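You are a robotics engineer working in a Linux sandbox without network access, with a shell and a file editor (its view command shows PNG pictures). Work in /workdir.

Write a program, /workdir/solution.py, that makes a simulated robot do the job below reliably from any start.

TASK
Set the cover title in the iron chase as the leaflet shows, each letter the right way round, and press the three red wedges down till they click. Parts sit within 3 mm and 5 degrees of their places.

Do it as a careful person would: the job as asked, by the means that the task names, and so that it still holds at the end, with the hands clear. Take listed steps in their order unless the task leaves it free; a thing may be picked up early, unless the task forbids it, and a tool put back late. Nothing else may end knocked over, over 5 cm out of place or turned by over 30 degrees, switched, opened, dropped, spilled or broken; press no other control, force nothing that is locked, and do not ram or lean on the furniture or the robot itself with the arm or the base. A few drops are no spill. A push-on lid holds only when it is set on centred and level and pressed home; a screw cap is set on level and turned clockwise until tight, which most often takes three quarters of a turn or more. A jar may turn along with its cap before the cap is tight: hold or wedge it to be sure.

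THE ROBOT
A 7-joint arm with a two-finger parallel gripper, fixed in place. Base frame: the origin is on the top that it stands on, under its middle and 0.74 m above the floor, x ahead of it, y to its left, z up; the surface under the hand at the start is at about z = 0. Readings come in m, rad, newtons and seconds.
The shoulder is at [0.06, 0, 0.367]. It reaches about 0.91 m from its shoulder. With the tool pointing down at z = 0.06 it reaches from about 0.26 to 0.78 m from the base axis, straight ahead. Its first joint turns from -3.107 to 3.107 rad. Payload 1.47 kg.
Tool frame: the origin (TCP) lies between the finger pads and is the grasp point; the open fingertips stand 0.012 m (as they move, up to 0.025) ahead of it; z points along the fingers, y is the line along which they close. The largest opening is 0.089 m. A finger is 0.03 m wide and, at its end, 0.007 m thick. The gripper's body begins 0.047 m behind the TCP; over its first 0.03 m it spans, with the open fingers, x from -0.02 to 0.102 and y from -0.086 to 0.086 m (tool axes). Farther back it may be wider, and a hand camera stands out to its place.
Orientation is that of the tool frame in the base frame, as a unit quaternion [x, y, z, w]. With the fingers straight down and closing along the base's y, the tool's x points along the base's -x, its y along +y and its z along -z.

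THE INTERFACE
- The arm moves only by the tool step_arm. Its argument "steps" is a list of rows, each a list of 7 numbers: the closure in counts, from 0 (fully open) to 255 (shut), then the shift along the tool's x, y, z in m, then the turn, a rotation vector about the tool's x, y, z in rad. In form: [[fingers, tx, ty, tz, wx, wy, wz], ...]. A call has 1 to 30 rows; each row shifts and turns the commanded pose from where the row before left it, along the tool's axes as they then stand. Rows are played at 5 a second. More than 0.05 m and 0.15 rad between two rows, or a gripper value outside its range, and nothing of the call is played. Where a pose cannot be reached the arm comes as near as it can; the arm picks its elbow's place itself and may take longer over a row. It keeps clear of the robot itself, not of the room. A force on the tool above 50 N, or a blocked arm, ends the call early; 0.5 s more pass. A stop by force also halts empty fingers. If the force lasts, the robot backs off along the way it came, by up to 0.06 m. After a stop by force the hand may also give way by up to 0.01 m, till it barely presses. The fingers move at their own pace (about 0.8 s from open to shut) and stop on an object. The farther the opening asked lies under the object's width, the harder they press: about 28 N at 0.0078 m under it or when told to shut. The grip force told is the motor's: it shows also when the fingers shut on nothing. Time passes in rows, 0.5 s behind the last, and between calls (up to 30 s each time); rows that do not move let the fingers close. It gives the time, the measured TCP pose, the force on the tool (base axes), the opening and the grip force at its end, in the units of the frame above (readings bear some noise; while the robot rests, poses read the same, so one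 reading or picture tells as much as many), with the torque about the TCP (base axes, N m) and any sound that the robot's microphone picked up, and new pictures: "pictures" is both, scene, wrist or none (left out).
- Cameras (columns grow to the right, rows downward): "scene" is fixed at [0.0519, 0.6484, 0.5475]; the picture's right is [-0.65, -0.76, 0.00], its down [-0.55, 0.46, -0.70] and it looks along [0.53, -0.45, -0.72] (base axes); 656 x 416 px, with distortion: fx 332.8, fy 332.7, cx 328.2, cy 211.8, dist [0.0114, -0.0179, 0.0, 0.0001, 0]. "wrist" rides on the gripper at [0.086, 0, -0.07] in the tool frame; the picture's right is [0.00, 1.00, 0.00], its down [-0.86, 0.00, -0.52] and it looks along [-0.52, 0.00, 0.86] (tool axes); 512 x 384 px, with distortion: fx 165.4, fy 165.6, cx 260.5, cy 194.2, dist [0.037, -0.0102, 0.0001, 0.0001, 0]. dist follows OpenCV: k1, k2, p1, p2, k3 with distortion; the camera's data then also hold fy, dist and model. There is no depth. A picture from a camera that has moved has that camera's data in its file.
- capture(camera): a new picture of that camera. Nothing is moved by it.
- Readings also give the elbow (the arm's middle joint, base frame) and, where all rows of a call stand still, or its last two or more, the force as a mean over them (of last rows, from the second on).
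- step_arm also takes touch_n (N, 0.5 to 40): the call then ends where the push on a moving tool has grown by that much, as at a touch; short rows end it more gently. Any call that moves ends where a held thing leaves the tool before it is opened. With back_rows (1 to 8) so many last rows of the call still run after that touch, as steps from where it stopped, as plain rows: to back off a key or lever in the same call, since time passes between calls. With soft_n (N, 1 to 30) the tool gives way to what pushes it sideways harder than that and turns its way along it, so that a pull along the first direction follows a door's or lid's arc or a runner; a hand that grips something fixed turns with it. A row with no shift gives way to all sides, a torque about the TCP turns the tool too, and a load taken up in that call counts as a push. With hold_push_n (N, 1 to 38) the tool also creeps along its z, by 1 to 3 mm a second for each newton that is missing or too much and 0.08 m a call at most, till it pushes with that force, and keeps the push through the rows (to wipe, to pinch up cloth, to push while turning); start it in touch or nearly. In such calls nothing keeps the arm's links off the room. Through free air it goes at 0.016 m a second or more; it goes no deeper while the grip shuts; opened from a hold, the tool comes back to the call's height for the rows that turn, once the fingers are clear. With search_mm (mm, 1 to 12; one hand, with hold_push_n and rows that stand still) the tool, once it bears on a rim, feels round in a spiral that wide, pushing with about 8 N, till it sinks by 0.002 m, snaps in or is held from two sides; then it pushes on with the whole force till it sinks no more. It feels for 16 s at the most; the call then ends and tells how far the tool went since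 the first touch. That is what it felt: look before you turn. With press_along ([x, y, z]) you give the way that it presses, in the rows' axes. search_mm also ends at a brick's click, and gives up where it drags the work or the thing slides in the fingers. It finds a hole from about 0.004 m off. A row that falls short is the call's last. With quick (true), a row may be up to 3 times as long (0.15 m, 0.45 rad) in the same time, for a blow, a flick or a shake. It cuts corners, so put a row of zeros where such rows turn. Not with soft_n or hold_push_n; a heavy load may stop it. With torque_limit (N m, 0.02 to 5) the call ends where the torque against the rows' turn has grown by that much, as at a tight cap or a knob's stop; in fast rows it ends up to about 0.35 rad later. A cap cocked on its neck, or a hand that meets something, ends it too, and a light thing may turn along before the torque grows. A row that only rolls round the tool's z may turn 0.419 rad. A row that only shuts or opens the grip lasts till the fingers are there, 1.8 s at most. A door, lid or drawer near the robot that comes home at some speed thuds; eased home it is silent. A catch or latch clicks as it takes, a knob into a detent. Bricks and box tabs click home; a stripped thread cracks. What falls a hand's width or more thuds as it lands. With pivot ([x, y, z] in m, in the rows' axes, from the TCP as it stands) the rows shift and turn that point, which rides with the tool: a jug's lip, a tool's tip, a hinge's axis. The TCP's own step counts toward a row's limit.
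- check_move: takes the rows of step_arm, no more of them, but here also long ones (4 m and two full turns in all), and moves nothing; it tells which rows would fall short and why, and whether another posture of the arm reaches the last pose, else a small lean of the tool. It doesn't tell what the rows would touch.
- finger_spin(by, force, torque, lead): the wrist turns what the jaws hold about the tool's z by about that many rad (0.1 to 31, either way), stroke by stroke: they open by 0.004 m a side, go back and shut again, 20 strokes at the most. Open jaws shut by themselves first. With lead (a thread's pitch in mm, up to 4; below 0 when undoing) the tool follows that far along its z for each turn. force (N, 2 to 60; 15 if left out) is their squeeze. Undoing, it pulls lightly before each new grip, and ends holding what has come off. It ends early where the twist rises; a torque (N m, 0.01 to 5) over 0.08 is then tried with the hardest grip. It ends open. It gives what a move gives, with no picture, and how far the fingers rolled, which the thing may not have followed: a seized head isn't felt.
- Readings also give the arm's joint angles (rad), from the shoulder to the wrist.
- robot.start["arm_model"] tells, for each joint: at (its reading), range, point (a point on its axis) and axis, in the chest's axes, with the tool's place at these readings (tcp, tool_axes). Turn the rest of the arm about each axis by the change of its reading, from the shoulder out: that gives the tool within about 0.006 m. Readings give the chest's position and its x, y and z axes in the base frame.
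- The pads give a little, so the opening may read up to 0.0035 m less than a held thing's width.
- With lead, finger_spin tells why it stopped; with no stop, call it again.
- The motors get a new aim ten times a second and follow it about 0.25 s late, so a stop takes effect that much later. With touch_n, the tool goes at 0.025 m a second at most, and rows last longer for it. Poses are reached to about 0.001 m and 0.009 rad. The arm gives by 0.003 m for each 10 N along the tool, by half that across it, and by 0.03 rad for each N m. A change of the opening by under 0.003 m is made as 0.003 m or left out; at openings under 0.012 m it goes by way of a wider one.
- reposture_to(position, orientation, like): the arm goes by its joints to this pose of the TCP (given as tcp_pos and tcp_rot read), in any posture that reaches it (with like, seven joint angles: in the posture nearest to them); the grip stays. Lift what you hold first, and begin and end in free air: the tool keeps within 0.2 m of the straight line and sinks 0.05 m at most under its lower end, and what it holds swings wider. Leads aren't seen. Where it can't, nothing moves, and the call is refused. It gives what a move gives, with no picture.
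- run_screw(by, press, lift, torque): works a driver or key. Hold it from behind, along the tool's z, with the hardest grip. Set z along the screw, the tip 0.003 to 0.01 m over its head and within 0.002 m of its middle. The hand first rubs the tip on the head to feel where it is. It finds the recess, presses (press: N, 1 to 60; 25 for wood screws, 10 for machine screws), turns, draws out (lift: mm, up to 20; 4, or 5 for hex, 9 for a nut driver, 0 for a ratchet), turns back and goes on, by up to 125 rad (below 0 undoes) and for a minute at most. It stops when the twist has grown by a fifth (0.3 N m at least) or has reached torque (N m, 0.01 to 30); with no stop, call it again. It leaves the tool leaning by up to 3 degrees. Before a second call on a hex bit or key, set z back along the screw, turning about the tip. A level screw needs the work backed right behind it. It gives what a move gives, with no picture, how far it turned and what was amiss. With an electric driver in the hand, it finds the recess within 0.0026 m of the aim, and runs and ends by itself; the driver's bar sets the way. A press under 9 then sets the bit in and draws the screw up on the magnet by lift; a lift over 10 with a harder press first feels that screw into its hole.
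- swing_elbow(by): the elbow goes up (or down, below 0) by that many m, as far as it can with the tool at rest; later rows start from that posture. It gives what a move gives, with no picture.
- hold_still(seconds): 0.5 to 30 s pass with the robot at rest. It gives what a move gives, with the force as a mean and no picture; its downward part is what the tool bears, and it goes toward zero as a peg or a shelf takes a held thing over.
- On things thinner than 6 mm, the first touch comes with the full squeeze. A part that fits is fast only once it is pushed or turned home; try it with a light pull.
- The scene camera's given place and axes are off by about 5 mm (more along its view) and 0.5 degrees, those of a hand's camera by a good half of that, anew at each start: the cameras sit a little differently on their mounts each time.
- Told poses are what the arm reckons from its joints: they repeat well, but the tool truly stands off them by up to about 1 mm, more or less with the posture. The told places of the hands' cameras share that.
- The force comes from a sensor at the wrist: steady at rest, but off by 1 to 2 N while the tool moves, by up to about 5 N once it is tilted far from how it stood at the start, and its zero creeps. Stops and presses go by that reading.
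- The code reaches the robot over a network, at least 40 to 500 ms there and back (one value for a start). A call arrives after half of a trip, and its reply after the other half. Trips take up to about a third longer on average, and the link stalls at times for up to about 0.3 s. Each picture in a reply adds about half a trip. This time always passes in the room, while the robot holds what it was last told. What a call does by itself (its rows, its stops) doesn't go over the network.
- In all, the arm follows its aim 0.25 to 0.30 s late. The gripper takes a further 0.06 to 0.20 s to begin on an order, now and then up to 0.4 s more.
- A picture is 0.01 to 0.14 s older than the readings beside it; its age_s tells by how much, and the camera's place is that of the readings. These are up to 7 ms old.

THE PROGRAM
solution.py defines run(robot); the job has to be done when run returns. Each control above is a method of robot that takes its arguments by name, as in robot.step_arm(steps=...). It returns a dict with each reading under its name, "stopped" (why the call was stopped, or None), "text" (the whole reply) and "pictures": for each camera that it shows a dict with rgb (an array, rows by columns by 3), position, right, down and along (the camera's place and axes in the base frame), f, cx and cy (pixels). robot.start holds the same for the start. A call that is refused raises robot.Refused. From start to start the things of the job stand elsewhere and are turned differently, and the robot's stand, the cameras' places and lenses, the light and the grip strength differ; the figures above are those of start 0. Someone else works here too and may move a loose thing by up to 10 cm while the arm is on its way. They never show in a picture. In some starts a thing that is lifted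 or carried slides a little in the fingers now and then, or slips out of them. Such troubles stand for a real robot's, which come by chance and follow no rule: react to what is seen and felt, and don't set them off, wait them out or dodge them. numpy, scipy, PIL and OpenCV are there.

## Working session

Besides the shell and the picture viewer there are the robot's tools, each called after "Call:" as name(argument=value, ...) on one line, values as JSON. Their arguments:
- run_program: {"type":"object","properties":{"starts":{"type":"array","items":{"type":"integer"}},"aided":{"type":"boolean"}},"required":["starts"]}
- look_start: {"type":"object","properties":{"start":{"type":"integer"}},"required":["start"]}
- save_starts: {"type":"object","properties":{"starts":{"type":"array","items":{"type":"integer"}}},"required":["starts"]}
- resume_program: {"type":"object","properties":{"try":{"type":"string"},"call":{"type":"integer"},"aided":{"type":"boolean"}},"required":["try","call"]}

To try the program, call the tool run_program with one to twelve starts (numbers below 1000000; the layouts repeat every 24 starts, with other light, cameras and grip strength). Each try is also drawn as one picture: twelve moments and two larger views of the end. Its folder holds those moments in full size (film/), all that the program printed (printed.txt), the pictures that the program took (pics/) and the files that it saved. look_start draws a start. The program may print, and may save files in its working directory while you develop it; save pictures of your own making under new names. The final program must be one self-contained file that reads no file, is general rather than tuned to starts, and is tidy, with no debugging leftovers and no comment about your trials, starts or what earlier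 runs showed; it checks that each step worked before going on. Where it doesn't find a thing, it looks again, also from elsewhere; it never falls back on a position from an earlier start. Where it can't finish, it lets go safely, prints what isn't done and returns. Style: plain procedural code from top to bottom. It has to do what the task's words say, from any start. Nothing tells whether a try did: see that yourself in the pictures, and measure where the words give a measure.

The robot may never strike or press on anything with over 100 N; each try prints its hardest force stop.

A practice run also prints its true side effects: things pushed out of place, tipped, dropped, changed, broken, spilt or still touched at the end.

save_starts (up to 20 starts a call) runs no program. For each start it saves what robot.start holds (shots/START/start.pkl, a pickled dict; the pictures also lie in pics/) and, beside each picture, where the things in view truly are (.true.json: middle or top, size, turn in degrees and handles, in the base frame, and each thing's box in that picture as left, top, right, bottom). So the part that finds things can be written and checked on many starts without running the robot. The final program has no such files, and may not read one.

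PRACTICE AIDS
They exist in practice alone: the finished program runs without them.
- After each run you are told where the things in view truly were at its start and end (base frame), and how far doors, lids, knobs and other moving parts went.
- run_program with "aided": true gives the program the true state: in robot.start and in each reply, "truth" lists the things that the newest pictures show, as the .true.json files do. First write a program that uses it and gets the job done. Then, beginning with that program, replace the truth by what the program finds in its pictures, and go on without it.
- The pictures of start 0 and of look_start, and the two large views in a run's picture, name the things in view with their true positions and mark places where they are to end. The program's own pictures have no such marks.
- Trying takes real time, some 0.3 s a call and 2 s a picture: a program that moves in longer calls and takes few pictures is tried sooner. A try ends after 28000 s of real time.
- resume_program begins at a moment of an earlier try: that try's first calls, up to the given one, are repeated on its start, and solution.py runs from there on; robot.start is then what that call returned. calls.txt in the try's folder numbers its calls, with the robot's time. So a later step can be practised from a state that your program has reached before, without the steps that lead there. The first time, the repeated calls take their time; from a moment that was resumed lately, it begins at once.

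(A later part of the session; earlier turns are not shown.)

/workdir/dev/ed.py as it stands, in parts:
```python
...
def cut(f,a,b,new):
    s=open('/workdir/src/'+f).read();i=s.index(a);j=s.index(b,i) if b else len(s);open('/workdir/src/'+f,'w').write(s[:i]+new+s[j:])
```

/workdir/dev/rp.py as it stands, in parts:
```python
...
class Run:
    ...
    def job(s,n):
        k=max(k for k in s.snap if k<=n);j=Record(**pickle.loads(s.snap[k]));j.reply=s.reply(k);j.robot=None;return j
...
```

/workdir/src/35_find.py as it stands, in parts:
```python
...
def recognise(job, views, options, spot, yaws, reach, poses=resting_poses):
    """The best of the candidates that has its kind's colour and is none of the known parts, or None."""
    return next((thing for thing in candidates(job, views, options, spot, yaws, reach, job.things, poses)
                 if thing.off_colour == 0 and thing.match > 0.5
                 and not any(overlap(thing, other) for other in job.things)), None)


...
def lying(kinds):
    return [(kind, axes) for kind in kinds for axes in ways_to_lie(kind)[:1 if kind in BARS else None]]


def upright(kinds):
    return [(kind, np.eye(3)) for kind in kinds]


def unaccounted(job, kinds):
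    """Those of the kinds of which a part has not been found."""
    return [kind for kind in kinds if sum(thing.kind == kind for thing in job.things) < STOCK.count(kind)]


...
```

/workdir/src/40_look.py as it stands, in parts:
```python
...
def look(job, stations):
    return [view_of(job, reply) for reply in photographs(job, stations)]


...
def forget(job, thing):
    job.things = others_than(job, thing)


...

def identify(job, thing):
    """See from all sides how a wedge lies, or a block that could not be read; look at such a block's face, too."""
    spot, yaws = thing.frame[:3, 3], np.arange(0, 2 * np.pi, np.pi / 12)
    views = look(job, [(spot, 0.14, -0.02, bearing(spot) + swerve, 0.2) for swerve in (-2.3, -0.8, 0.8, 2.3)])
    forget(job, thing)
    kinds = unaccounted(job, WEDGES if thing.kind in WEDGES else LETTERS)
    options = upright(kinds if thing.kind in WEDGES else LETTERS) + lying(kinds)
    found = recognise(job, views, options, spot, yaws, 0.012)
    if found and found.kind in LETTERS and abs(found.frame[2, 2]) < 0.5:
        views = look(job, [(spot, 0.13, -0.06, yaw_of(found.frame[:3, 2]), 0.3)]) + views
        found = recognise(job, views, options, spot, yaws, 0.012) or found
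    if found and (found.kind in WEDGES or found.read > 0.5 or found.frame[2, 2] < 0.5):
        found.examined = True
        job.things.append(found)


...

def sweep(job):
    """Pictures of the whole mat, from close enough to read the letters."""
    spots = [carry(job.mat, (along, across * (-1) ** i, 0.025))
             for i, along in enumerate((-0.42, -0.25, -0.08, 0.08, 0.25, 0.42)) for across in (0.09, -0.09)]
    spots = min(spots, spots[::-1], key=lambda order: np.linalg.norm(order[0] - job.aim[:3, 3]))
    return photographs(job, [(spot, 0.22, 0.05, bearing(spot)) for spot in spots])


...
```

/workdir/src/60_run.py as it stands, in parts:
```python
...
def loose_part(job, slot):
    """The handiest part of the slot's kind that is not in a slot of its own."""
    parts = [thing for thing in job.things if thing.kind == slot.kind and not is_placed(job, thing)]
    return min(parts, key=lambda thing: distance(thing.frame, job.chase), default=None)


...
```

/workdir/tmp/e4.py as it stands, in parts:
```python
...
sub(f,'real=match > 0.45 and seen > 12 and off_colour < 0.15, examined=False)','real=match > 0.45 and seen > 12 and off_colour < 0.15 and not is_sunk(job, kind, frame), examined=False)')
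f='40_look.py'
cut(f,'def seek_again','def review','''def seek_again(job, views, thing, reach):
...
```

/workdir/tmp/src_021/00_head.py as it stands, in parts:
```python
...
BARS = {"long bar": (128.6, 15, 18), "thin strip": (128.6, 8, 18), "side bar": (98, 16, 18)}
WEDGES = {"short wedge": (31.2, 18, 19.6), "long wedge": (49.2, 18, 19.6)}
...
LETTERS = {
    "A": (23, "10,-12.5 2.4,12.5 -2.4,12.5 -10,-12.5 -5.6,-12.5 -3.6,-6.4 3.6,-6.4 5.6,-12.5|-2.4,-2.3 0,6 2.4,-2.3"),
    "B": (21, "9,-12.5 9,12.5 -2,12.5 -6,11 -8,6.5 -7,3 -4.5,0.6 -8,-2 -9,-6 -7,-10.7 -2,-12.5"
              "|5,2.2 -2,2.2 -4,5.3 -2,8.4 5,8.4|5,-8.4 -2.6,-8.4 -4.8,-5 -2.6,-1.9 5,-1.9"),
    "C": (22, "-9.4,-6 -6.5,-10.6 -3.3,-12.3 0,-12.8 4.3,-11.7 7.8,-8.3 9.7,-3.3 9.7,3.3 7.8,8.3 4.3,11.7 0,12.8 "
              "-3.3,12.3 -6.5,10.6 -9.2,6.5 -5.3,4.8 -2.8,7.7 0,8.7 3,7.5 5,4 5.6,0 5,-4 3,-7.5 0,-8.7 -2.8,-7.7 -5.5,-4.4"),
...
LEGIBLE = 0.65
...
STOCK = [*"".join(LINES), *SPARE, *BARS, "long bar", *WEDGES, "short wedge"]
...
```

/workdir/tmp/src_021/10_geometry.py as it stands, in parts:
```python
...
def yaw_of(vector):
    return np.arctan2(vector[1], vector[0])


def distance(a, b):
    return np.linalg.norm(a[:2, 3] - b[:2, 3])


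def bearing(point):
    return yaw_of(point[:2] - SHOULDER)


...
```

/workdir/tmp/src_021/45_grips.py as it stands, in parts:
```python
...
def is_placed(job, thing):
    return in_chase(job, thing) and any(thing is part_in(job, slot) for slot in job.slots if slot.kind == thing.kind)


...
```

```bash
cd /workdir && cat src/50_hand.py src/60_run.py
```

```text
# ---------------------------------------------------------------- handling the parts

def name_of(kind):
    return "a flower block" if kind == "*" else f"the letter {kind}" if kind in LETTERS else f"the {kind}"


def refresh(job, views, thing):
    """Measure a part anew in the pictures; it has to show in the last of them."""
    found = seek_again(job, views, thing, 0.03 if thing.kind in BARS else 0.008)
    if found and thing.kind in LETTERS and found.frame[2, 2] > 0.85:
        readings = [(legibility(views, kind, found.frame @ flat(0, 0, 0, yaw))[0], kind, yaw)
                    for kind in LETTERS for yaw in (0, np.pi)]
        read, kind, yaw = max(readings)
        if read > found.read + 0.02:
            found = appraise(job, views, kind, found.frame @ flat(0, 0, 0, yaw), others_than(job, thing))
    if not found or not appraise(job, views[-1:], found.kind, found.frame, others_than(job, thing)).real:
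        job.doubt = thing.frame[:3, 3]
        forget(job, thing)
        raise Trouble(f"{name_of(thing.kind)} is not where it was")
    kind, thing.kind, thing.frame, thing.read = thing.kind, found.kind, found.frame, found.read
    if kind != found.kind:
        raise Trouble(f"{name_of(kind)} was misread")


def inspect(job, thing):
    """Look at a part and its neighbours from above; at a tilted one also from the side."""
    top = np.r_[thing.frame[:2, 3], carry(thing.frame, hull_of(thing.kind))[:, 2].max()]
    height = top[2] + (0.15 if thing.kind in BARS else 0.12)
    aslant = [] if lies_flat(job, thing.kind, thing.frame) else [(top, height, -0.01)]
    views = look(job, aslant + [(top, height, 0.085)])
    if not views:
        raise Trouble(f"{name_of(thing.kind)} can't be looked at")
    if distance(thing.frame, job.chase) < 0.14:
        follow_chase(job, views)
    refresh(job, views, thing)
    review(job, views, top, (0.3, 0.3), left_out=thing)
    return views


def check_hold(job):
    """Raise if the part is no longer between the fingers."""
    width = np.abs(job.hold[:3, 1]) @ size_of(job.held.kind)
    if not width - 0.0045 < job.reply["opening"] < width + 0.0022:
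        raise Trouble(f"{name_of(job.held.kind)} is not in the grip as it should be")


def pick(job, thing, views, choose):
    """Take the part with the grip that choose() gives, after a last look from over it."""
    grip = choose()
    for _ in range(3):
        if grip is None:
            break
        travel(job, grip.hover, grip.opening, picture=True)
        views = views[:2] + [view_of(job, job.reply)]
        refresh(job, views, thing)
        again = way_in(job, thing, grip.hold)
        if again and distance(again.hover, grip.hover) < 0.008:
            vars(grip).update(vars(again))
            take(job, thing, grip)
            return grip
        grip = choose()
    raise Trouble(f"there is no way to grip {name_of(thing.kind)}")


def take(job, thing, grip):
    job.doubt = thing.frame[:3, 3]
    legs = [leg(piece.goal, grip.opening, 0.005, rest=0) for piece in grip.back[1::-1]] + [leg(grip.tool, step=0.003)]
    if move(job, legs, touch=5):
        move(job, grip.back)
        raise Trouble(f"the fingers met something beside {name_of(thing.kind)}")
    set_fingers(job, 0.0)
    job.held, job.hold = thing, squared(inverse(thing.frame) @ job.tool)
    try:
        check_hold(job)
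    except Trouble:
        job.held = None
        set_fingers(job, max(grip.opening, job.reply["opening"] + 0.008))
        move(job, grip.back)
        raise
    move(job, grip.back)
    check_hold(job)


def held_prior(tool, expected):
    """A part may slide and swivel between the pads, but hardly across them."""
    axes = block_diag(tool[:3, :3], tool[:3, :3])
    firmness = axes @ np.diag([1e6, 1e7, 1e6, 4e3, 2e3, 4e3]) @ axes.T
    return lambda frame: (np.r_[expected[:3, 3] - frame[:3, 3], turn_vector(expected[:3, :3] @ frame[:3, :3].T)], firmness)


def measure_hold(job, view):
    """See how the part sits in the fingers; if it is not where it was gripped, it has slid."""
    if job.held.kind in WEDGES:  # one view tells too little of so plain a shape, and its taper forgives much
        return
    tool, form = job.tool, form_of(job.held.kind, 0.002)

    def fitted(guess):
        frame = fit([view], form, guess, held_prior(tool, guess), spreads=(1.5, 1.0, 0.7, 0.5))
        return support([view], form, frame)[0], frame

    match, frame = fitted(job.held.frame)
    if match < 0.7:
        pad = pose(tip_length(job.reply["opening"]) * UP - 0.006 * UP)
        guesses = [tool @ pad @ pose((x, 0, z), turn((0, swivel, 0))) @ inverse(pad) @ inverse(job.hold)
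                   for x, z, swivel in product(np.arange(-0.009, 0.0091, 0.003), np.arange(-0.003, 0.0091, 0.003),
                                               np.arange(-0.3, 0.31, 0.1))]
        others = [fitted(guess) for _, guess in search([view], form, np.array(guesses), 0, MM)[:4]]
        frame = max((match + 0.06, frame), *others, key=lambda result: result[0])[1]
    job.held.frame, job.hold = frame, inverse(frame) @ tool


def lower(job, goal):
    """Bring the held part down till it bears, and tell how far above the goal that is."""
    over = shifted(goal, min(0.026, job.aim[2, 3] - goal[2, 3]) * UP)
    move(job, [leg(over, step=0.005), leg(shifted(goal, 0.003 * UP), step=0.003, rest=0),
               leg(shifted(goal, -0.003 * UP), step=0.0008, rest=0)], touch=3.5)
    check_hold(job)
    return job.tool[2, 3] - goal[2, 3]


def let_go(job, opening):
    thing, job.held = job.held, None
    thing.examined = False
    level = turn(tilt_of(thing.kind, thing.frame)) @ thing.frame[:3, :3]
    thing.frame = pose((*thing.frame[:2, 3], ground(job, thing.frame[:3, 3]) + height_of(thing.kind, level)), level)
    set_fingers(job, opening)


def put_down(job, place):
    """Put the held part on the mat, at the place that was planned for it."""
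    frame = place.tool @ inverse(place.hold)
    travel(job, place.hover, picture=True)
    check_hold(job)
    measure_hold(job, view_of(job, job.reply))
    put = Record(kind=job.held.kind, frame=frame)
    place = way_in(Record(**{**vars(job), "things": job.things + [put]}), put, job.hold) or place
    job.doubt = frame[:3, 3]
    if lower(job, place.tool) > 0.008:
        raise Trouble(f"{name_of(put.kind)} met something on the way down")
    job.held.read = 0.0
    let_go(job, place.opening)
    move(job, place.back)


def stage(job, thing, views, slot):
    """Move a part to a free spot, turning it nearer to upright on the way."""
    put_down(job, pick(job, thing, views, lambda: staging_grip(job, thing, slot)).put)


def set_in(job, thing, views, slot):
    """Carry a part to its slot and set it down there."""
    same = pose(axes=pick(job, thing, views, lambda: setting_grip(job, thing, slot)).same)
    thing.frame, job.hold = thing.frame @ same, inverse(same) @ job.hold
    for _ in range(3):
        travel(job, hover_over(job.chase @ slot.entry @ job.hold), picture=True)
        check_hold(job)
        view = view_of(job, job.reply)
        measure_hold(job, view)
        follow_chase(job, [view])
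        goal = job.chase @ slot.entry @ job.hold
        if distance(goal, job.aim) > 0.008:
            continue
        job.doubt, slot.begun = goal[:3, 3], True
        if lower(job, goal) < (0.008 if slot.kind in WEDGES else 0.0035):
            if slot.snug:
                ahead = job.chase[:3, :3] @ LEFTWARDS
                move(job, [leg(shifted(job.aim, 0.0025 * ahead), step=0.001, rest=0),
                           leg(shifted(job.aim, 0.006 * ahead), step=0.0006)], touch=2.2)
                move(job, [leg(shifted(job.aim, -0.001 * ahead), step=0.0005)])
            let_go(job, max(size_of(thing.kind)[slot.across] + 0.003, 0.0125))
            rise(job)
            return
        rise(job)
    raise Trouble(f"{name_of(thing.kind)} does not go into its place")


def push(job, thing, slot, way):
    """Slide a part home with the edges of the fingers."""
    opening, start, end = push_poses(job, thing, slot, way)
    travel(job, hover_over(start), opening)
    job.doubt = start[:3, 3]
    if move(job, [leg(shifted(start, 0.018 * UP), step=0.005), leg(start, step=0.003)], touch=4):
        raise Trouble(f"the fingers met something behind {name_of(thing.kind)}")
    ahead = job.chase[:3, :3] @ way
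    near = shifted(end, -min(0.0045, distance(start, end)) * ahead)
    move(job, [leg(near, step=0.002, rest=0), leg(end, step=0.0006)], touch=2.5)
    face = job.tool[:3, 3] @ ahead + FINGER_WIDTH / 2
    thing.frame = shifted(thing.frame, max(0, face - (carry(thing.frame, hull_of(thing.kind)) @ ahead).min()) * ahead)
    clear = shifted(job.aim, -min(0.004, distance(start, job.aim)) * ahead)
    move(job, [leg(clear, step=0.001, rest=2), leg(hover_over(clear), step=0.008)])


def look_at_slot(job, slot):
    """See that the part stands in its slot, and where its neighbours are."""
    job.doubt = (job.chase @ slot.place)[:3, 3]
    views = look(job, [(job.doubt, 0.15, 0.075)])
    if not views or not any(good for one, good in read_form(job, views) if one is slot):
        raise Trouble(f"{name_of(slot.kind)} does not show in its place")


def set_down_here(job):
    """Lower whatever the hand holds till it bears, and let go of it."""
    job.doubt = job.held.frame[:3, 3]
    forget(job, job.held)
    tips = carry(job.aim, hand_points(round(job.reply["opening"], 3))[0])
    move(job, [leg(shifted(job.aim, -tips[:, 2].min() * UP), step=0.002)], touch=3)
    job.held = None
    set_fingers(job, job.reply["opening"] + 0.01)
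    rise(job)


def press(job, thing, slot):
    """Press a wedge down with the shut fingers till it clicks."""
    top = carry(thing.frame, size_of(thing.kind) / 2 * UP)
    headings = yaw_of((job.chase @ slot.place)[:3, 0]) + np.array([0, np.pi, np.pi / 2, -np.pi / 2])
    tools = [pose(top + tip_length(0) * UP, tool_axes(heading)) for heading in headings]
    tool = next((tool for tool in tools if posture(job.model, tool) is not None and clearance(job, tool, 0) > 2 * MM), None)
    if tool is None:
        raise Trouble(f"{name_of(thing.kind)} can't be reached")
    travel(job, hover_over(tool), 0.0)
    job.doubt, clicks = top, job.clicks
    move(job, [leg(shifted(tool, 0.008 * UP), step=0.005), leg(shifted(tool, -0.002 * UP), step=0.001)], touch=3)
    slot.presses += 1
    for _ in range(20):
        if job.clicks == clicks and job.reply["contact_force"][2] < 41:
            move(job, [leg(shifted(job.aim, -0.0012 * UP), step=0.0006)])
    slot.clicked = job.clicks > clicks
    move(job, [leg(hover_over(tool), step=0.005)])


# ---------------------------------------------------------------- the job

def begin(robot):
    start, arm = robot.start, robot.start["arm_model"]
    axis = np.array(arm["axis"])
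    model = Record(chest=np.array(start["chest position"]), axis=axis / np.linalg.norm(axis, axis=1)[:, None],
                   point=np.array(arm["point"]), at=np.array(arm["at"]), limits=np.array(arm["range"]).T,
                   tool=pose(arm["tcp"], Rotation.from_matrix(np.array(arm["tool_axes"]).T).as_matrix()))
    return Record(robot=robot, model=model, reply=start, tool=tool_pose(start), aim=tool_pose(start), opening=WIDE,
                  mount=np.eye(4), mat=None, leaflet=None, tint=None, chase=None, things=[], slots=lay_out(),
                  held=None, hold=None, doubt=None, clicks=0)


def is_set(job, slot):
    thing = part_in(job, slot)
    return thing is not None and push_due(job, thing, slot) is None


def loose_part(job, slot):
    """The handiest part of the slot's kind that is not in a slot of its own."""
    parts = [thing for thing in job.things if thing.kind == slot.kind and not is_placed(job, thing)]
    return min(parts, key=lambda thing: distance(thing.frame, job.chase), default=None)


def stray_part(job):
    """A part that lies in the chase but in no slot, or None."""
    return next((thing for thing in job.things if in_chase(job, thing) and not is_placed(job, thing)), None)


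def advance(job, slot):
    """Take the next step towards filling the slot."""
    identify_all(job)
    thing = part_in(job, slot)
    if thing is not None and stray_part(job) is None:
        push(job, thing, slot, push_due(job, thing, slot))
        look_at_slot(job, slot)
        return
    thing = stray_part(job) or loose_part(job, slot)
    if thing is None:
        survey_again(job)
        return
    views = inspect(job, thing)
    if thing.kind != slot.kind or part_in(job, slot) is not None:
        stage(job, thing, views, None)
    elif setting_grip(job, thing, slot) is None:
        stage(job, thing, views, slot)
    else:
        clicks = job.clicks
        set_in(job, thing, views, slot)
        slot.clicked = job.clicks > clicks
        for way in slot.pushes:
            if way_to_go(job, thing, slot, way) > 0.003:
                push(job, thing, slot, way)
        look_at_slot(job, slot)


def free_hand(job, anywhere):
    """After trouble: put down what is still held, and note where a lost part may lie."""
    take_reply(job, job.robot.hold_still(seconds=0.5), job.aim)
    if job.held is not None and job.reply["opening"] < 0.003:
        job.doubt = job.held.frame[:3, 3]
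        forget(job, job.held)
        job.held = None
    rise(job)
    if job.held is not None:
        level = turn(tilt_of(job.held.kind, job.held.frame)) @ job.held.frame[:3, :3]
        place = None if anywhere else putting_place(job, job.held, job.hold, level, None)
        if place is not None:
            travel(job, place.hover)
        set_down_here(job)


def recover(job):
    """Free the hand and look at the place where something went wrong."""
    for attempt in range(5):
        try:
            free_hand(job, anywhere=attempt > 2)
            if job.doubt is not None:
                look_round(job, job.doubt)
            break
        except Trouble:
            continue
    job.doubt = None
    if job.held is not None:
        raise Trouble("the hand can't be freed")


def set_form(job):
    """Fill the slots in their order, look the form over, and only then put the wedges in and press them."""
    checked = False
    while True:
        slot = next((slot for slot in job.slots if not is_set(job, slot)), None)
        wedge = next((slot for slot in job.slots if slot.kind in WEDGES and not slot.clicked and slot.presses < 3), None)
        due = slot or wedge
        if due is None:
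            return
        due.tries += 1
        if due.tries > 24:
            raise Trouble(f"{name_of(due.kind)} could not be got into its place")
        job.doubt = None
        try:
            if due.kind in WEDGES and not checked:
                read_form(job, look_at_form(job))
                checked = True
            elif slot:
                advance(job, slot)
            else:
                press(job, part_in(job, wedge), wedge)
        except Trouble:
            recover(job)


def faults(job):
    """What is not as the leaflet shows it, by a last look at the chase."""
    shown = [slot for slot, good in read_form(job, look_at_form(job)) if good]
    for slot in job.slots:
        thing = part_in(job, slot)
        if thing is None or not any(slot is one for one in shown):
            yield f"{name_of(slot.kind)} is not seen in its place"
            continue
        miss, angle = miss_of(job, thing, slot)
        if np.linalg.norm(miss) > 0.003 or angle > np.radians(5):
            yield f"{name_of(slot.kind)} is off by {np.linalg.norm(miss) / MM:.1f} mm and {np.degrees(angle):.0f} degrees"
        if slot.kind in WEDGES and not slot.clicked:
            yield f"{name_of(slot.kind)} has not clicked"


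def withdraw(job):
    """End with the hand empty and well above the bench."""
    if job.held is not None:
        set_down_here(job)
    rise(job)
    travel(job, viewpoint(job, job.mat[:3, 3], 0.32, 0.05), WIDE)


def run(robot):
    job = begin(robot)
    try:
        survey(job)
        set_form(job)
    except Trouble as trouble:
        print(f"Stopped: {trouble}.")
    try:
        withdraw(job)
        undone = list(faults(job)) if job.chase is not None else ["no part is set"]
        print(f"Not done: {'; '.join(undone)}." if undone else "The title is set and the wedges have clicked.")
        withdraw(job)
    except Trouble as trouble:
        print(f"The result could not be checked: {trouble}.")
```

```bash
cd /workdir && cat src/25_shapes.py src/30_sight.py; cat dev/dbg.py dev/rp.py dev/build.py dev/ed.py
```

```text
# ---------------------------------------------------------------- shapes

def stretch(start, end, faces, spacing, inked=False):
    """Points along an edge, each with the edge's direction and the normals of the faces beside it."""
    start, end = np.asarray(start, float), np.asarray(end, float)
    length = np.linalg.norm(end - start)
    count = int(max(1, round(length / spacing)))
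    return [(start + (end - start) * (i + 0.5) / count, (end - start) / length, faces, inked) for i in range(count)]


def solid_edges(corners, spacing):
    hull = ConvexHull(corners)
    edges = []
    for facet, others in enumerate(hull.neighbors):
        for other in others[others > facet]:
            faces = hull.equations[[facet, other], :3]
            if faces[0] @ faces[1] < 0.9:
                ends = hull.points[np.intersect1d(hull.simplices[facet], hull.simplices[other])]
                edges += stretch(*ends, faces, spacing)
    return edges


def corners_of(size):
    return lattice(-np.asarray(size) / 2, np.asarray(size) / 2, 1)


def form_from(edges):
    points, along, faces, inked = map(np.array, zip(*edges))
    return Record(points=points, along=along, faces=faces.transpose(1, 0, 2), inked=inked)


def sides_of(polygon):
    return zip(polygon, np.roll(polygon, -1, axis=0))


def size_of(kind):
    if kind in LETTERS:
        return MM * np.array([LETTERS[kind][0], BLOCK_LENGTH, BLOCK_HEIGHT])
    if kind in BARS or kind in WEDGES:
        return MM * np.array({**BARS, **WEDGES}[kind])
    return {"chase": CHASE, "mat": MAT, "leaflet": np.r_[LEAFLET, 0.002]}[kind]


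def glyph_of(kind):
    return [MM * np.array([point.split(",") for point in outline.split()], float)
            for outline in LETTERS[kind][1].split("|")]


@lru_cache(None)
def hull_of(kind):
    """A thing's corners; a wedge narrows towards its foot."""
    corners = corners_of(size_of(kind))
    if kind not in WEDGES:
        return corners
    top, foot = corners[corners[:, 2] > 0], corners[corners[:, 2] < 0]
    return np.r_[top, top - WEDGE_SHOULDER * UP, foot - np.sign(foot) * (*WEDGE_TAPER, 0)]


@lru_cache(None)
def form_of(kind, spacing):
    """The edges that a thing of this kind shows."""
    size = size_of(kind)
    corners, edges = hull_of(kind).copy(), []
    top = corners[:, 2] > 0
    if kind in LETTERS:
        corners[top, 2] -= RELIEF
        for start, end in (side for outline in glyph_of(kind) for side in sides_of(outline)):
            outward = np.cross(np.r_[end - start, 0], UP) / np.linalg.norm(end - start)
            for height, wall in ((size[2] / 2, -outward), (size[2] / 2 - RELIEF, outward)):
                edges += stretch((*start, height), (*end, height), (UP, wall), 0.8 * spacing, inked=True)
    elif kind == "chase":
        for start, end in sides_of(np.array([(-1, -1), (1, -1), (1, 1), (-1, 1)]) * BED[:2] / 2):
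            inward = np.r_[-(start + end) / np.linalg.norm(start + end), 0]
            for height, face in ((size[2] / 2, UP), (size[2] / 2 - BED[2], inward)):
                edges += stretch((*start, height), (*end, height), (face, face), spacing)
    elif kind in ("mat", "leaflet"):
        for start, end in sides_of(corners[top][[0, 1, 3, 2]]):
            edges += stretch(start, end, (UP, UP), spacing)
        return form_from(edges)
    return form_from(edges + solid_edges(corners, spacing))


def likenesses(kind):
    """The turns after which a part looks and fits as before."""
    turns = [np.eye(3)]
    if kind not in LETTERS or kind in SAME_WHEN_TURNED:
        turns.append(np.diag([-1.0, -1.0, 1.0]))
    if kind in BARS:
        turns += [np.diag([1.0, -1.0, -1.0]), np.diag([-1.0, 1.0, -1.0])]
    return turns


def ways_to_lie(kind):
    """The turns that lay an upright part on its other faces, the likeliest first."""
    end = side = np.pi / 2
    if kind in WEDGES:
        end, side = np.arctan2(size_of(kind)[2] - WEDGE_SHOULDER, WEDGE_TAPER)
    turns = [(side, 0, 0), (0, end, 0)]
    if kind not in BARS:
        turns += [(np.pi, 0, 0)]
    if len(likenesses(kind)) == 1:
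        turns += [(-side, 0, 0), (0, -end, 0)]
    return [turn(vector) for vector in turns]


@lru_cache(None)
def ups_of(kind):
    """The directions in a part that point up when it rests on one of its faces."""
    ups = [(axes @ same)[2] for axes in [np.eye(3)] + ways_to_lie(kind) for same in likenesses(kind)]
    return np.unique(np.round(ups, 9) + 0.0, axis=0)


def up_of(kind, axes):
    """The one of those directions that points most nearly up."""
    return max(ups_of(kind), key=lambda up: axes[2] @ up)


def height_of(kind, axes):
    """How far the middle of a part lies above its lowest corner."""
    return -(hull_of(kind) @ axes[2]).min()


# ---------------------------------------------------------------- pictures

def blurred(image, sigma):
    if np.iscomplexobj(image):
        return blurred(image.real, sigma) + 1j * blurred(image.imag, sigma)
    return cv2.GaussianBlur(image, (0, 0), sigma)


def slope(image):
    """The gradient, as a complex number for each pixel."""
    return (cv2.Scharr(image, -1, 1, 0) + 1j * cv2.Scharr(image, -1, 0, 1)) / 32


def view_of(job, reply, camera="wrist"):
    """A picture without distortion, with its edges and with the hand masked out."""
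    picture = reply["pictures"][camera]
    lens = np.array([[picture["f"], 0, picture["cx"]], [0, picture["fy"], picture["cy"]], [0, 0, 1.0]])
    height, width = picture["rgb"].shape[:2]
    maps = cv2.initUndistortRectifyMap(lens, np.array(picture["dist"]), None, lens, (width, height), cv2.CV_32FC1)
    rgb = cv2.remap(np.float32(picture["rgb"]), *maps, cv2.INTER_CUBIC, borderMode=cv2.BORDER_REPLICATE)
    rgb = blurred(np.maximum(rgb, 0), 0.6)
    axes = np.array([picture["right"], picture["down"], picture["along"]]).T
    view = Record(lens=lens, rgb=rgb, told=pose(picture["position"], Rotation.from_matrix(axes).as_matrix()),
                  mount=job.mount if camera == "wrist" else np.eye(4))
    free = np.uint8((maps[0] > 2) & (maps[0] < width - 3) & (maps[1] > 2) & (maps[1] < height - 3))
    if camera == "wrist":
        free[HAND_ROW:] = 0
        for low, high in finger_boxes(reply["opening"]):
            for side in (1, -1):
                corners = pixels(view, carry(tool_pose(reply), lattice(low, high, 1) * [1, side, 1]))
                hull = cv2.convexHull(np.int32(np.c_[corners.real, corners.imag]))
                cv2.fillConvexPoly(free, hull, 0)
    view.free = np.float32(cv2.erode(free, np.ones((7, 7))))
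    red, green, blue = cv2.split(rgb)
    light = (red + green + blue) / 3
    floor = 0.7 + 0.02 * blurred(cv2.dilate(light, np.ones((7, 7))), 2)
    edges = sum(slope(tone) ** 2 for tone in (light, 1.4 * (red - green), 1.2 * (green - blue)))
    view.edges = np.complex64(edges / (np.abs(edges) + np.sqrt(np.abs(edges)) * floor + floor ** 2))
    view.wood = (red + green) / 2 - blue + 0.25 * light
    ink = slope(view.wood)
    view.ink = np.complex64(ink / (np.abs(ink) + 1.5 * floor))
    view.soft = Record(edges=blurred(view.edges, 1.1), ink=blurred(view.ink, 1.1))
    view.chroma = -np.diff(np.log(blurred(rgb, 0.8) + 5))
    return view


def eye_of(view):
    return view.told @ view.mount


def pixels(view, points):
    """Where points show, as column + 1j * row."""
    rays = carry(inverse(eye_of(view)), points) @ view.lens.T
    return np.complex64((rays[..., 0] + 1j * rays[..., 1]) / np.maximum(rays[..., 2], 1e-3))


def sample(image, places):
    """The image's values at those places; zero outside it."""
    if np.iscomplexobj(image):
        return sample(image.view(np.float32).reshape(*image.shape, 2), places).view(np.complex64)[..., 0]
    rows = np.complex64(places).reshape(-1, places.shape[-1], 1).view(np.float32)
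    values = cv2.remap(image, rows, None, cv2.INTER_LINEAR)
    return values.reshape(places.shape + image.shape[2:])


def hidden(points, eye, boxes):
    """Which points lie behind one of the boxes."""
    behind = np.zeros(len(points), bool)
    for frame, size in boxes:
        start = carry(inverse(frame), points)
        way = carry(inverse(frame), eye) - start + 1e-9
        half = np.asarray(size) / 2 - 0.5 * MM
        near, far = np.sort([(-half - start) / way, (half - start) / way], axis=0)
        behind |= (far.min(1) > np.maximum(near.max(1), 0)) & (near.max(1) < 1)
    return behind


def trace(view, form, frames):
    """The form's edge points: where they are, where they show, their normals there and how well they show."""
    axes, middle = frames[..., :3, :3], frames[..., None, :3, 3]
    points = form.points @ axes.swapaxes(-1, -2) + middle
    places = pixels(view, points)
    tangents = pixels(view, points + MM * form.along @ axes.swapaxes(-1, -2)) - places
    normals = np.complex64(1j * tangents / (np.abs(tangents) + 1e-9))
    sight = (eye_of(view)[:3, 3] - points) @ axes
    first, second = ((faces * sight).sum(-1) / np.linalg.norm(sight, axis=-1) for faces in form.faces)
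    shown = np.where(form.inked, (first > 0.25) & (second > 0), np.maximum(first, second) > 0.05)
    return points, places, normals, shown * np.minimum(np.abs(tangents), 1.5) * sample(view.free, places)


def response(view, inked, places, normals):
    """How much of an edge with those normals the picture has at the places, from -1 to 1."""
    normals = normals.conj()[:, None]
    return np.where(inked[:, None], sample(view.ink, places) * normals, sample(view.edges, places) * normals ** 2).real


def fit(views, form, frame, prior, boxes=(), spreads=(2.0, 1.2, 0.7, 0.5), mount=None):
    """Move the frame till the form's edges lie on the pictures' edges.

    prior(frame) gives the change that would suit what is known beforehand, and its weights.
    With a mount, the camera's place on the hand is corrected as well."""
    offsets = np.linspace(-3, 3, 25)
    for spread in spreads:
        slopes, profiles, weights = [], [], []
        for view in views:
            points, places, normals, shown = trace(view, form, frame)
            eye = eye_of(view)
            shown = shown * ~hidden(points, eye[:3, 3], boxes)
            keep = shown > 0.05
            if not keep.any():
                continue
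            points, places, normals = points[keep], places[keep], normals[keep]
            drift = ((pixels(view, points + MM * np.eye(3)[:, None]) - places) * normals.conj()).real.T / MM
            width = np.maximum(spread * MM * np.linalg.norm(drift, axis=1), 0.8)
            on_mount = -np.c_[drift @ eye[:3, :3], np.cross(points - eye[:3, 3], drift) @ eye[:3, :3]]
            slopes.append(np.c_[drift, np.cross(points - frame[:3, 3], drift), on_mount] / width[:, None])
            across = places[:, None] + (normals * width)[:, None] * offsets
            profiles.append(np.maximum(response(view, form.inked[keep], across, normals), 0) ** 3)
            weights.append(np.minimum(shown[keep], 1))
        if not slopes:
            break
        count = 6 if mount is None else 12
        slopes, profiles, weights = np.concatenate(slopes)[:, :count], np.concatenate(profiles), np.concatenate(weights)
        wish, firmness = prior(frame)
        if mount is not None:
            wish = np.r_[wish, -mount[:3, 3], -turn_vector(mount[:3, :3])]
            firmness = block_diag(firmness, np.diag(np.repeat([0.003, 0.006], 3) ** -2.0))
        change = np.zeros(count)
        for _ in range(5):
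            chance = profiles * np.exp(-0.5 * (offsets - (slopes @ change)[:, None]) ** 2)
            total = chance.sum(1) + 1e-9
            weighted = slopes.T * weights * total / (total + 0.3)
            change = np.linalg.solve(weighted @ slopes + firmness, weighted @ (chance @ offsets / total) + firmness @ wish)
        frame = pose(frame[:3, 3] + change[:3], turn(change[3:6]) @ frame[:3, :3])
        if mount is not None:
            mount[:] = mount @ pose(change[6:9], turn(change[9:]))
    return frame


def search(views, form, frames, reach, step):
    """Slide each frame over the bench; give the frames where they match best, best first, and their scores."""
    ticks = np.arange(-round(reach / step), round(reach / step) + 1) * step
    shifts = np.array(list(product(ticks, ticks, [0])))
    scores = np.zeros((len(frames), len(shifts)))
    for view in views:
        points, _, normals, shown = trace(view, form, frames)
        which, index = np.nonzero(shown > 0.05)
        if len(which):
            to_rays = view.lens @ eye_of(view)[:3, :3].T
            rays = np.float32(to_rays @ (points[which, index] - eye_of(view)[:3, 3]).T)[..., None] \
                + np.float32(to_rays @ shifts.T)[:, None]
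            places = (rays[0] + 1j * rays[1]) / np.maximum(rays[2], 1e-3)
            match = response(view.soft, form.inked[index], places, normals[which, index]) - 0.2
            scores += csr_matrix((shown[which, index], (which, np.arange(len(which)))),
                                 (len(frames), len(which))) @ match
    order = np.argsort(-scores.max(1))
    return [(scores[i].max(), shifted(frames[i], shifts[scores[i].argmax()])) for i in order]


def support(views, form, frame, boxes=()):
    """How well the pictures bear out the form's edges: the mean match, and how much of them shows."""
    total = seen = 1e-6
    for view in views:
        points, places, normals, shown = trace(view, form, frame)
        shown = shown * ~hidden(points, eye_of(view)[:3, 3], boxes)
        across = places[:, None] + normals[:, None] * np.float32([-0.5, 0, 0.5])
        total += shown @ response(view, form.inked, across, normals).max(1)
        seen += shown.sum()
    return total / seen, seen


@lru_cache(None)
def face_of(kind):
    """Points on a block's face, and how much bare wood there is at each."""
    size = size_of(kind)
    grid = np.stack(np.meshgrid(*(np.arange(-half + 0.75 * MM, half - 0.5 * MM, 0.5 * MM) for half in size[:2] / 2)), -1)
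    wood = np.ones(grid.shape[:2], np.float32)
    cv2.fillPoly(wood, [np.int32((outline - grid[0, 0]) / (0.5 * MM) * 8) for outline in glyph_of(kind)], 0, shift=3)
    points = np.dstack([grid, np.full(wood.shape, size[2] / 2 - RELIEF / 3)])
    return points[::2, ::2].reshape(-1, 3), blurred(wood, 1.2)[::2, ::2].ravel()


def legibility(views, kind, frame):
    """How well the block's face reads as that letter, and the odds that this gives it: even, if no view shows the face."""
    points, wood = face_of(kind)
    total, weight, doubt = 0.0, 0.0, 0.02
    for view in views:
        sight = eye_of(view)[:3, 3] - frame[:3, 3]
        facing = sight @ frame[:3, 2] / np.linalg.norm(sight)
        places = pixels(view, carry(frame, points))
        if facing > 0.35 and sample(view.free, places).mean() > 0.9:
            share = facing ** 4 * (0.12 / np.linalg.norm(sight)) ** 2
            total += share * cv2.matchTemplate(sample(view.wood, places), wood, cv2.TM_CCOEFF_NORMED).item()
            weight += share
    return total / (weight + doubt), max(0.5, (total / 0.55 + doubt) / (weight + doubt))
import pickle, time, traceback, copy
_LOG = open('log.txt', 'w', buffering=1); _J = [None]; _CALLS = []; _SNAP = {}; _T0 = time.time(); _DEPTH = [0]
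np.set_printoptions(precision=1, suppress=True, linewidth=200, floatmode='fixed')
def _log(*a):
    j = _J[0]
    _LOG.write('%4d %6.1f %s%s\n' % (len(_CALLS), j.reply['time_s'] if j else 0, ' ' * _DEPTH[0], ' '.join(str(x) for x in a)))
class _Robot:
    def __init__(s, r): s.r = r; s.start = r.start; s.Refused = r.Refused
    def __getattr__(s, n):
        f = getattr(s.r, n)
        def g(**k):
            try: out = f(**k)
            except s.Refused as e:
                _log('  ! REFUSED', n, str(e)[:260].replace('\n', ' '), 'from', np.round(_J[0].reply['joint angles'], 2).tolist(), 'like', np.round(k.get('like', []), 2).tolist(), np.round(k.get('position', []), 3).tolist()); raise
            slim = {**out, 'pictures': {c: {a: b for a, b in p.items() if a != 'rgb'} for c, p in out.get('pictures', {}).items()}}
            _CALLS.append((n, k, slim))
            if out.get('stopped') or out.get('heard') or 'out of reach' in out['text']:
                extra = [l for l in out['text'].split('\n') if 'out of reach' in l]
                _log('  !', n, (out.get('stopped') or '')[:90], out.get('heard') or '', np.array(out['contact_force']), *extra)
            if n not in ("step_arm", "reposture_to"): _log('  .', n, np.round(out['joint angles'], 2).tolist())
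            return out
        return g
def _desc(x):
    if isinstance(x, Record) and hasattr(x, 'kind'):
        return '<%s>' % x.kind if not hasattr(x, 'frame') else '[%s %s%s m%.2f r%.2f]' % (x.kind, x.frame[:3, 3] * 1e3, ' up%s' % x.frame[2, :3] if x.frame[2, 2] < 0.99 else '', getattr(x, 'match', 0), getattr(x, 'read', 0))
    return ''
def _wrap(name, after=None, before=None, quiet=False):
    f = globals()[name]
    def g(*a, **k):
        if not quiet: _log(name, *[d for d in map(_desc, a) if d])
        b = before(*a, **k) if before else None
        _DEPTH[0] += 1
        try: out = f(*a, **k)
        except Trouble as e:
            if not getattr(e, 'seen', 0): e.seen = 1; _log('TROUBLE in', name, ':', e); _TR.append(str(e))
            raise
        finally: _DEPTH[0] -= 1
        if after: after(out, b, *a, **k)
        return out
    globals()[name] = g
_TR = []
def _snap(job, *a):
    _SNAP[len(_CALLS)] = pickle.dumps(Record(**{k: v for k, v in vars(job).items() if k not in ('robot', 'reply')}).__dict__)
def _rel(a, b):
    d = inverse(a) @ b; return '%s %s' % (d[:3, 3] * 1e3, np.degrees(turn_vector(d[:3, :3])))
def _state(job):
    return ' '.join('%s%s' % (s.kind[:2], np.r_[miss_of(job, t, s)[0][:2] * 1e3, np.degrees(miss_of(job, t, s)[1])]) for s in job.slots for t in [part_in(job, s)] if t)
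def _slotlog(out, b, job, slot):
    t = part_in(job, slot)
    _log('  -> miss', *((miss_of(job, t, slot)[0] * 1e3, '%.1f deg' % np.degrees(miss_of(job, t, slot)[1])) if t else ('NONE',)), 'things', len(job.things))
for _n in ('survey_again', 'look_round', 'identify', 'stage', 'set_in', 'put_down', 'press', 'recover', 'free_hand', 'inspect'): _wrap(_n)
for _n in ('pick', 'travel', 'check_hold', 'push_poses'): _wrap(_n, quiet=True)
_wrap('forget')
_wrap('set_down_here')
_wrap('read_form', quiet=True, after=lambda o, b, j, v: _log('form', ' '.join('%s%s' % (s.kind[:2], (np.r_[miss_of(j, part_in(j, s), s)[0][:2] * 1e3, np.degrees(miss_of(j, part_in(j, s), s)[1])] if part_in(j, s) else 'OUT') if g else 'UNSEEN') for s, g in o if not g or not part_in(j, s) or np.linalg.norm(miss_of(j, part_in(j, s), s)[0]) > 0.0015 or len(v) > 2), '(%d)' % len(o)))
_wrap('advance', before=_snap)
_wrap('press', before=_snap, quiet=True)
_wrap('survey', after=lambda o, b, job: _log('mount', _rel(np.eye(4), job.mount), 'missing', unaccounted(job, STOCK), len(job.things)))
_wrap('scan', quiet=True, before=lambda job, *a, **k: (len(job.things), unaccounted(job, STOCK)), after=lambda o, b, job, *a, **k: _log('scan for', b[1] if b[0] else '', 'found', *[_desc(t) for t in job.things[b[0]:] if b[0]]))
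_wrap('refresh', quiet=True, before=lambda j, v, t: t.frame, after=lambda o, b, j, v, t: _log('refresh', _rel(b, t.frame)))
_wrap('measure_hold', quiet=True, before=lambda j, v: j.held.frame, after=lambda o, b, j, v: _log('in hand', (j.held.frame[:3, 3] - b[:3, 3]) @ j.tool[:3, :3] * 1e3, np.degrees(turn_vector(j.held.frame[:3, :3] @ b[:3, :3].T) @ j.tool[:3, :3])))
_wrap('follow_chase', quiet=True, before=lambda j, v: j.chase, after=lambda o, b, j, v: _log('chase', _rel(b, j.chase), 'match %.2f' % chase_match(j, v, j.chase)[1]))
_wrap('take', quiet=True, after=lambda o, b, j, t, g: _log('took: opening %.1f width %.1f q %s' % (j.reply['opening'] * 1e3, g.width * 1e3, np.array(j.reply['joint angles']))))
_wrap('lower', quiet=True, after=lambda o, b, j, g: _log('lowered: off', (j.tool[:3, 3] - g[:3, 3]) @ j.chase[:3, :3] * 1e3, np.degrees(turn_vector(j.tool[:3, :3] @ g[:3, :3].T)), 'q', np.array(j.reply['joint angles'])))
_wrap('push', after=lambda o, b, j, t, s, w: _log('  pushed to', miss_of(j, t, s)[0] * 1e3, 'force', np.array(_CALLS[-2][2]['contact_force']) @ j.chase[:3, :3]))
_wrap('look_at_slot', quiet=True, after=_slotlog)
_begin, _run, _survey = begin, run, survey
def begin(robot):
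    job = _J[0] = _begin(robot)
    return job
RESUME = None
def survey(job):
    if RESUME is None: return _survey(job)
    state = pickle.loads(pickle.load(open('/workdir/runs/%s/dbg.pkl' % RESUME[0], 'rb'))['snap'][RESUME[1]])
    state.pop('model'); vars(job).update(state)
    for s in job.slots: s.pushes = tuple(LEFTWARDS if p[0] else UPWARDS for p in s.pushes)
def run(robot):
    try: _run(_Robot(robot))
    except Exception: _log(traceback.format_exc()); print(traceback.format_exc()[-700:])
    finally:
        job = _J[0]
        if job.chase is not None: _log('END', _state(job), [s.clicked for s in job.slots[-3:]])
        print('cpu %.0f' % time.process_time(), 'real %.0f s, sim %.0f s, troubles %d' % (time.time() - _T0, job.reply['time_s'], len(_TR)))
        pickle.dump({'calls': _CALLS, 'snap': _SNAP}, open('dbg.pkl', 'wb'))
import sys;sys.path.insert(0,'/workdir/dev')
from env import *
class Run:
    def __init__(s,n):
        s.dir=glob.glob(f'/workdir/runs/{n}*')[0];d=pickle.load(open(s.dir+'/dbg.pkl','rb'));s.calls,s.snap=d['calls'],d['snap']
    def reply(s,n):
        r=dict(s.calls[n-1][2]);r['pictures']={c:{**p,'rgb':cv2.imread(s.file(n))[:,:,::-1].copy()} for c,p in r['pictures'].items()};return r
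    def file(s,n): return sorted(glob.glob(s.dir+'/pics/*_wrist.png'),key=lambda f:int(f.split('/')[-1].split('_')[0]))[::-1][s.pics()[::-1].index(n)]
    def job(s,n):
        k=max(k for k in s.snap if k<=n);j=Record(**pickle.loads(s.snap[k]));j.reply=s.reply(k);j.robot=None;return j
    def view(s,job,n): return view_of(job,s.reply(n))
    def pics(s): return [i+1 for i,c in enumerate(s.calls) if c[2]['pictures']]
    def show(s,job,n,scale=2,crop=None):
        v=s.view(job,n);return draw(v,[(form_of('chase',0.004),job.chase)]+[(form_of(t.kind,0.002),t.frame) for t in job.things],scale,crop)
import glob,sys
def source(): return ''.join(open(f).read() for f in sorted(glob.glob('/workdir/src/*.py')))
if __name__=='__main__':
    s=source()
    for extra in sys.argv[1:]: s+='\n\n'+open(f'/workdir/dev/{extra}.py').read()
    compile(s,'solution.py','exec');open('/workdir/solution.py','w').write(s);print(len(s.splitlines()),'lines')
def sub(f,a,b,n=1):
    s=open('/workdir/src/'+f).read();assert s.count(a)>=1,(f,a);open('/workdir/src/'+f,'w').write(s.replace(a,b) if n==0 else s.replace(a,b,n))
def cut(f,a,b,new):
    s=open('/workdir/src/'+f).read();i=s.index(a);j=s.index(b,i) if b else len(s);open('/workdir/src/'+f,'w').write(s[:i]+new+s[j:])
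```

```bash
cd /workdir && export OMP_NUM_THREADS=1 OPENBLAS_NUM_THREADS=1 && PYTHONPATH=dev python - <<'E'
from ed import *
cut('40_look.py','def identify(job, thing):','def sweep(job):','''def is_unread(job, thing):
    return thing.kind in LETTERS and thing.read < 0.5 and not is_placed(job, thing)


def unread_letters(job):
    """The letters of which a block has not been read yet."""
    read = [thing.kind for thing in job.things if not is_unread(job, thing)]
    return [kind for kind in LETTERS if read.count(kind) < STOCK.count(kind)]


def identify(job, thing):
    """See from all sides how a wedge lies, or a block that could not be read; look at such a block's face, too."""
    spot, yaws = thing.frame[:3, 3], np.arange(0, 2 * np.pi, np.pi / 12)
    views = look(job, [(spot, 0.14, -0.02, bearing(spot) + swerve, 0.2) for swerve in (-2.3, -0.8, 0.8, 2.3)])
    forget(job, thing)
    kinds = unaccounted(job, WEDGES) if thing.kind in WEDGES else unread_letters(job)
    options = upright(kinds if thing.kind in WEDGES else LETTERS) + lying(kinds)
    found = recognise(job, views, options, spot, yaws, 0.012)
    if found and found.kind in LETTERS and abs(found.frame[2, 2]) < 0.5:
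        views = look(job, [(spot, 0.13, -0.06, yaw_of(found.frame[:3, 2]), 0.3)]) + views
        found = recognise(job, views, options, spot, yaws, 0.012) or found
    if found and (found.kind in WEDGES or found.read > 0.5 or found.frame[2, 2] < 0.5):
        found.examined = True
        job.things.append(found)


def identify_all(job):
    """Examine what is in doubt; then once more any block that was guessed to be a letter that lies elsewhere."""
    for thing in list(job.things):
        if thing.kind not in BARS and thing.read < LEGIBLE and not thing.examined and not is_placed(job, thing):
            identify(job, thing)
    for thing in list(job.things):
        if is_unread(job, thing) and thing.kind not in unread_letters(job):
            identify(job, thing)


''')
cut('60_run.py','def loose_part','def stray_part','''def loose_part(job, slot):
    """The handiest loose part of the slot's kind; if none turns up, a block that lies so that it can't be read."""
    parts = [thing for thing in job.things if thing.kind == slot.kind and not is_placed(job, thing)]
    if not parts and slot.kind in LETTERS and slot.tries > 3:
        parts = [thing for thing in job.things if is_unread(job, thing)]
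    return min(parts, key=lambda thing: (is_unread(job, thing), distance(thing.frame, job.chase)), default=None)


''')
E
python dev/build.py dbg; cat tmp/t5.py; cat tmp/k11.py; grep -l legibility tmp/*.py dev/*.py
```

```text
2067 lines
import sys;sys.path.insert(0,'dev')
from env import *
from collections import Counter
from multiprocessing import Pool
WANT=Counter(list('NEDRAG*YRAID*BCP')+['long bar']*2+['thin strip','side bar','short wedge','short wedge','long wedge'])
def nm(t):
    n=t['name'];return '*' if n.startswith('flower') else n[7].upper() if n.startswith('letter') else n
def one(s):
    cv2.setNumThreads(1)
    D,job,scene,sv=setup(s);t=time.time()
    refit_mat(job,sv);find_leaflet(job,sv);job.tint=tint_of(job,sv)
    job.chase=find_chase(job,sv);c=tframe(D['start']['truth'][0]);t1=time.time()
    scan(job,sv,job.mat[:3,3],MAT[:2]+0.24);T=job.things
    got=Counter(t.kind for t in T);msg=f"{s} chase {distance(c,job.chase)*1e3:.1f} {np.degrees(wrap(yaw_of(c[:3,0])-yaw_of(job.chase[:3,0]))):.1f} t {t1-t:.1f} {time.time()-t1:.1f} missing {dict(WANT-got)} extra {dict(got-WANT)}"
    for tr in D['survey'][-1]['truth'][1:]:
        b=min(T,key=lambda t:np.linalg.norm(t.frame[:3,3]-tr['centre']));e=np.linalg.norm(b.frame[:3,3]-tr['centre'])*1e3
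        tilt=np.degrees(np.arccos(abs(b.frame[2,2]) if b.kind in BARS else b.frame[2,2]));dy=np.degrees(wrap((yaw_of(b.frame[:3,0])-np.radians(tr['yaw']))*len(likenesses(b.kind)[:2])))/len(likenesses(b.kind)[:2])
        if b.kind!=nm(tr) or e>2.5 or abs(tilt-tr['tilt'])>4 or (tr['tilt']<5 and abs(dy)>3): msg+=f"\n    {nm(tr)} tilt {tr['tilt']}: {b.kind} e {e:.1f} tilt {tilt:.0f} dy {dy:.0f} match {b.match:.2f} read {b.read:.2f}"
    return msg,(job.mat,job.leaflet,job.tint,job.chase,T)
if __name__=='__main__':
    S=[int(a) for a in sys.argv[1:]] or range(24,48);out={}
    with Pool(2) as p:
        for s,(m,o) in zip(S,p.imap(one,S)): print(m,flush=True);out[s]=o
    if len(out)==24: pickle.dump(out,open('tmp/scan.pkl','wb'))
import sys;sys.path.insert(0,'/workdir/dev')
from rp import *
import re
def raw(views,kind,frame):
    points, wood = face_of(kind);out=[]
    for view in views:
        sight = eye_of(view)[:3, 3] - frame[:3, 3]
        facing = sight @ frame[:3, 2] / np.linalg.norm(sight)
        places = pixels(view, carry(frame, points))
        if facing > 0.35 and sample(view.free, places).mean() > 0.9:
            s=sample(view.wood, places)
            out.append('w%.2f c%.2f k%.2f'%(facing ** 4 * (0.12 / np.linalg.norm(sight)) ** 2,cv2.matchTemplate(s, wood, cv2.TM_CCOEFF_NORMED).item(),s.std()/s.mean()))
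    return out
def d(t): return '%s %s up%s face%s m%.2f seen %.0f r%.2f merit %.1f'%(t.kind,t.frame[:3,3]*1e3,t.frame[2,:3],t.frame[:2,2],t.match,t.seen,t.read,t.merit)
yaws=np.arange(0, 2 * np.pi, np.pi / 12)
for name in ('023_start97','023_start100','023_start101','023_start111','023_start112','023_start113','023_start118','021_start76','021_start77'):
    R=Run(name);job=R.job(min(R.snap));L=open(R.dir+'/log.txt').read().split('\n')
    for i,l in enumerate(L):
        m=re.match(r' *(\d+) +\S+ +identify \[(.) \[(.*?)\] up\[ ?-?1\.0',l)
        if m and int(m[1])<120:
            a=int(m[1]);b=next((int(x.split()[0]) for x in L[i+1:] if 'forget' not in x and '. ' not in x[10:20]),a+12)
            spot=np.array(m[3].split(),float)/1e3
            views=[R.view(job,n) for n in R.pics() if a<n<=b];views=views[-1:]+views[:-1] if len(views)>4 else views
            print(name,m[2],len(views))
            seen=set()
            for t in candidates(job,views,lying(['*','I'] if m[2] in '*I' else [m[2],'P']),spot,yaws,0.012,[]):
                key=(t.kind,tuple(np.round(t.frame[:2,2])),tuple(np.round(t.frame[2,:3])))
                if key not in seen and len(seen)<4: seen.add(key);print('   ',d(t),raw(views,t.kind,t.frame))
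```

```bash
cd /workdir && export OMP_NUM_THREADS=1 OPENBLAS_NUM_THREADS=1 && cp tmp/scan.pkl tmp/scan_old.pkl; time python tmp/t5.py 2>&1 | cut -c1-170
```

```text
24 chase 1.3 -0.2 t 2.6 10.7 missing {} extra {}
25 chase 0.4 -0.1 t 2.5 12.6 missing {} extra {}
    long bar tilt 0: long bar e 0.7 tilt 7 dy -0 match 0.71 read 0.00
26 chase 1.3 0.4 t 2.5 10.8 missing {} extra {}
27 chase 1.0 0.1 t 2.3 10.1 missing {} extra {}
28 chase 0.8 0.0 t 2.4 11.9 missing {} extra {}
    * tilt 90: * e 3.8 tilt 90 dy -46 match 0.72 read 0.00
    A tilt 17: A e 0.6 tilt 13 dy 0 match 0.60 read 0.69
29 chase 0.5 0.2 t 2.2 11.8 missing {} extra {}
30 chase 0.4 0.1 t 2.5 9.5 missing {} extra {}
31 chase 0.4 0.2 t 2.3 9.6 missing {} extra {}
32 chase 0.9 0.1 t 2.5 11.0 missing {} extra {}
33 chase 1.1 -0.3 t 2.2 10.9 missing {} extra {}
34 chase 0.1 -0.1 t 2.4 10.0 missing {} extra {}
35 chase 1.5 0.3 t 2.5 10.8 missing {} extra {}
36 chase 0.1 -0.4 t 2.4 10.6 missing {} extra {}
37 chase 0.5 -0.0 t 2.2 12.1 missing {} extra {}
38 chase 1.3 -0.4 t 2.5 11.3 missing {} extra {}
39 chase 0.8 0.2 t 2.3 12.7 missing {} extra {}
40 chase 1.0 0.2 t 2.5 17.7 missing {'*': 1} extra {}
    * tilt 90: P e 3.3 tilt 176 dy 72 match 0.69 read 0.00
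41 chase 1.1 0.2 t 2.4 10.0 missing {} extra {}
    I tilt 90: I e 2.8 tilt 90 dy -23 match 0.54 read 0.09
42 chase 0.4 -0.1 t 2.4 10.6 missing {} extra {}
    R tilt 90: R e 3.6 tilt 90 dy 177 match 0.80 read 0.00
    G tilt 13: G e 1.0 tilt 8 dy -2 match 0.71 read 0.86
43 chase 1.1 -0.0 t 2.4 10.1 missing {} extra {}
44 chase 0.7 0.2 t 2.5 11.2 missing {} extra {}
45 chase 1.1 -0.2 t 2.4 10.7 missing {} extra {}
46 chase 0.8 -0.4 t 2.1 10.5 missing {} extra {}
    Y tilt 20: Y e 1.6 tilt 15 dy 2 match 0.64 read 0.59
    I tilt 90: I e 3.5 tilt 90 dy -34 match 0.69 read 0.48
47 chase 1.0 0.0 t 2.1 9.0 missing {} extra {}
real	2m45.630s
user	5m17.927s
sys	0m7.772s
```

```bash
cd /workdir; python dev/build.py dbg
```

```text
2067 lines
```

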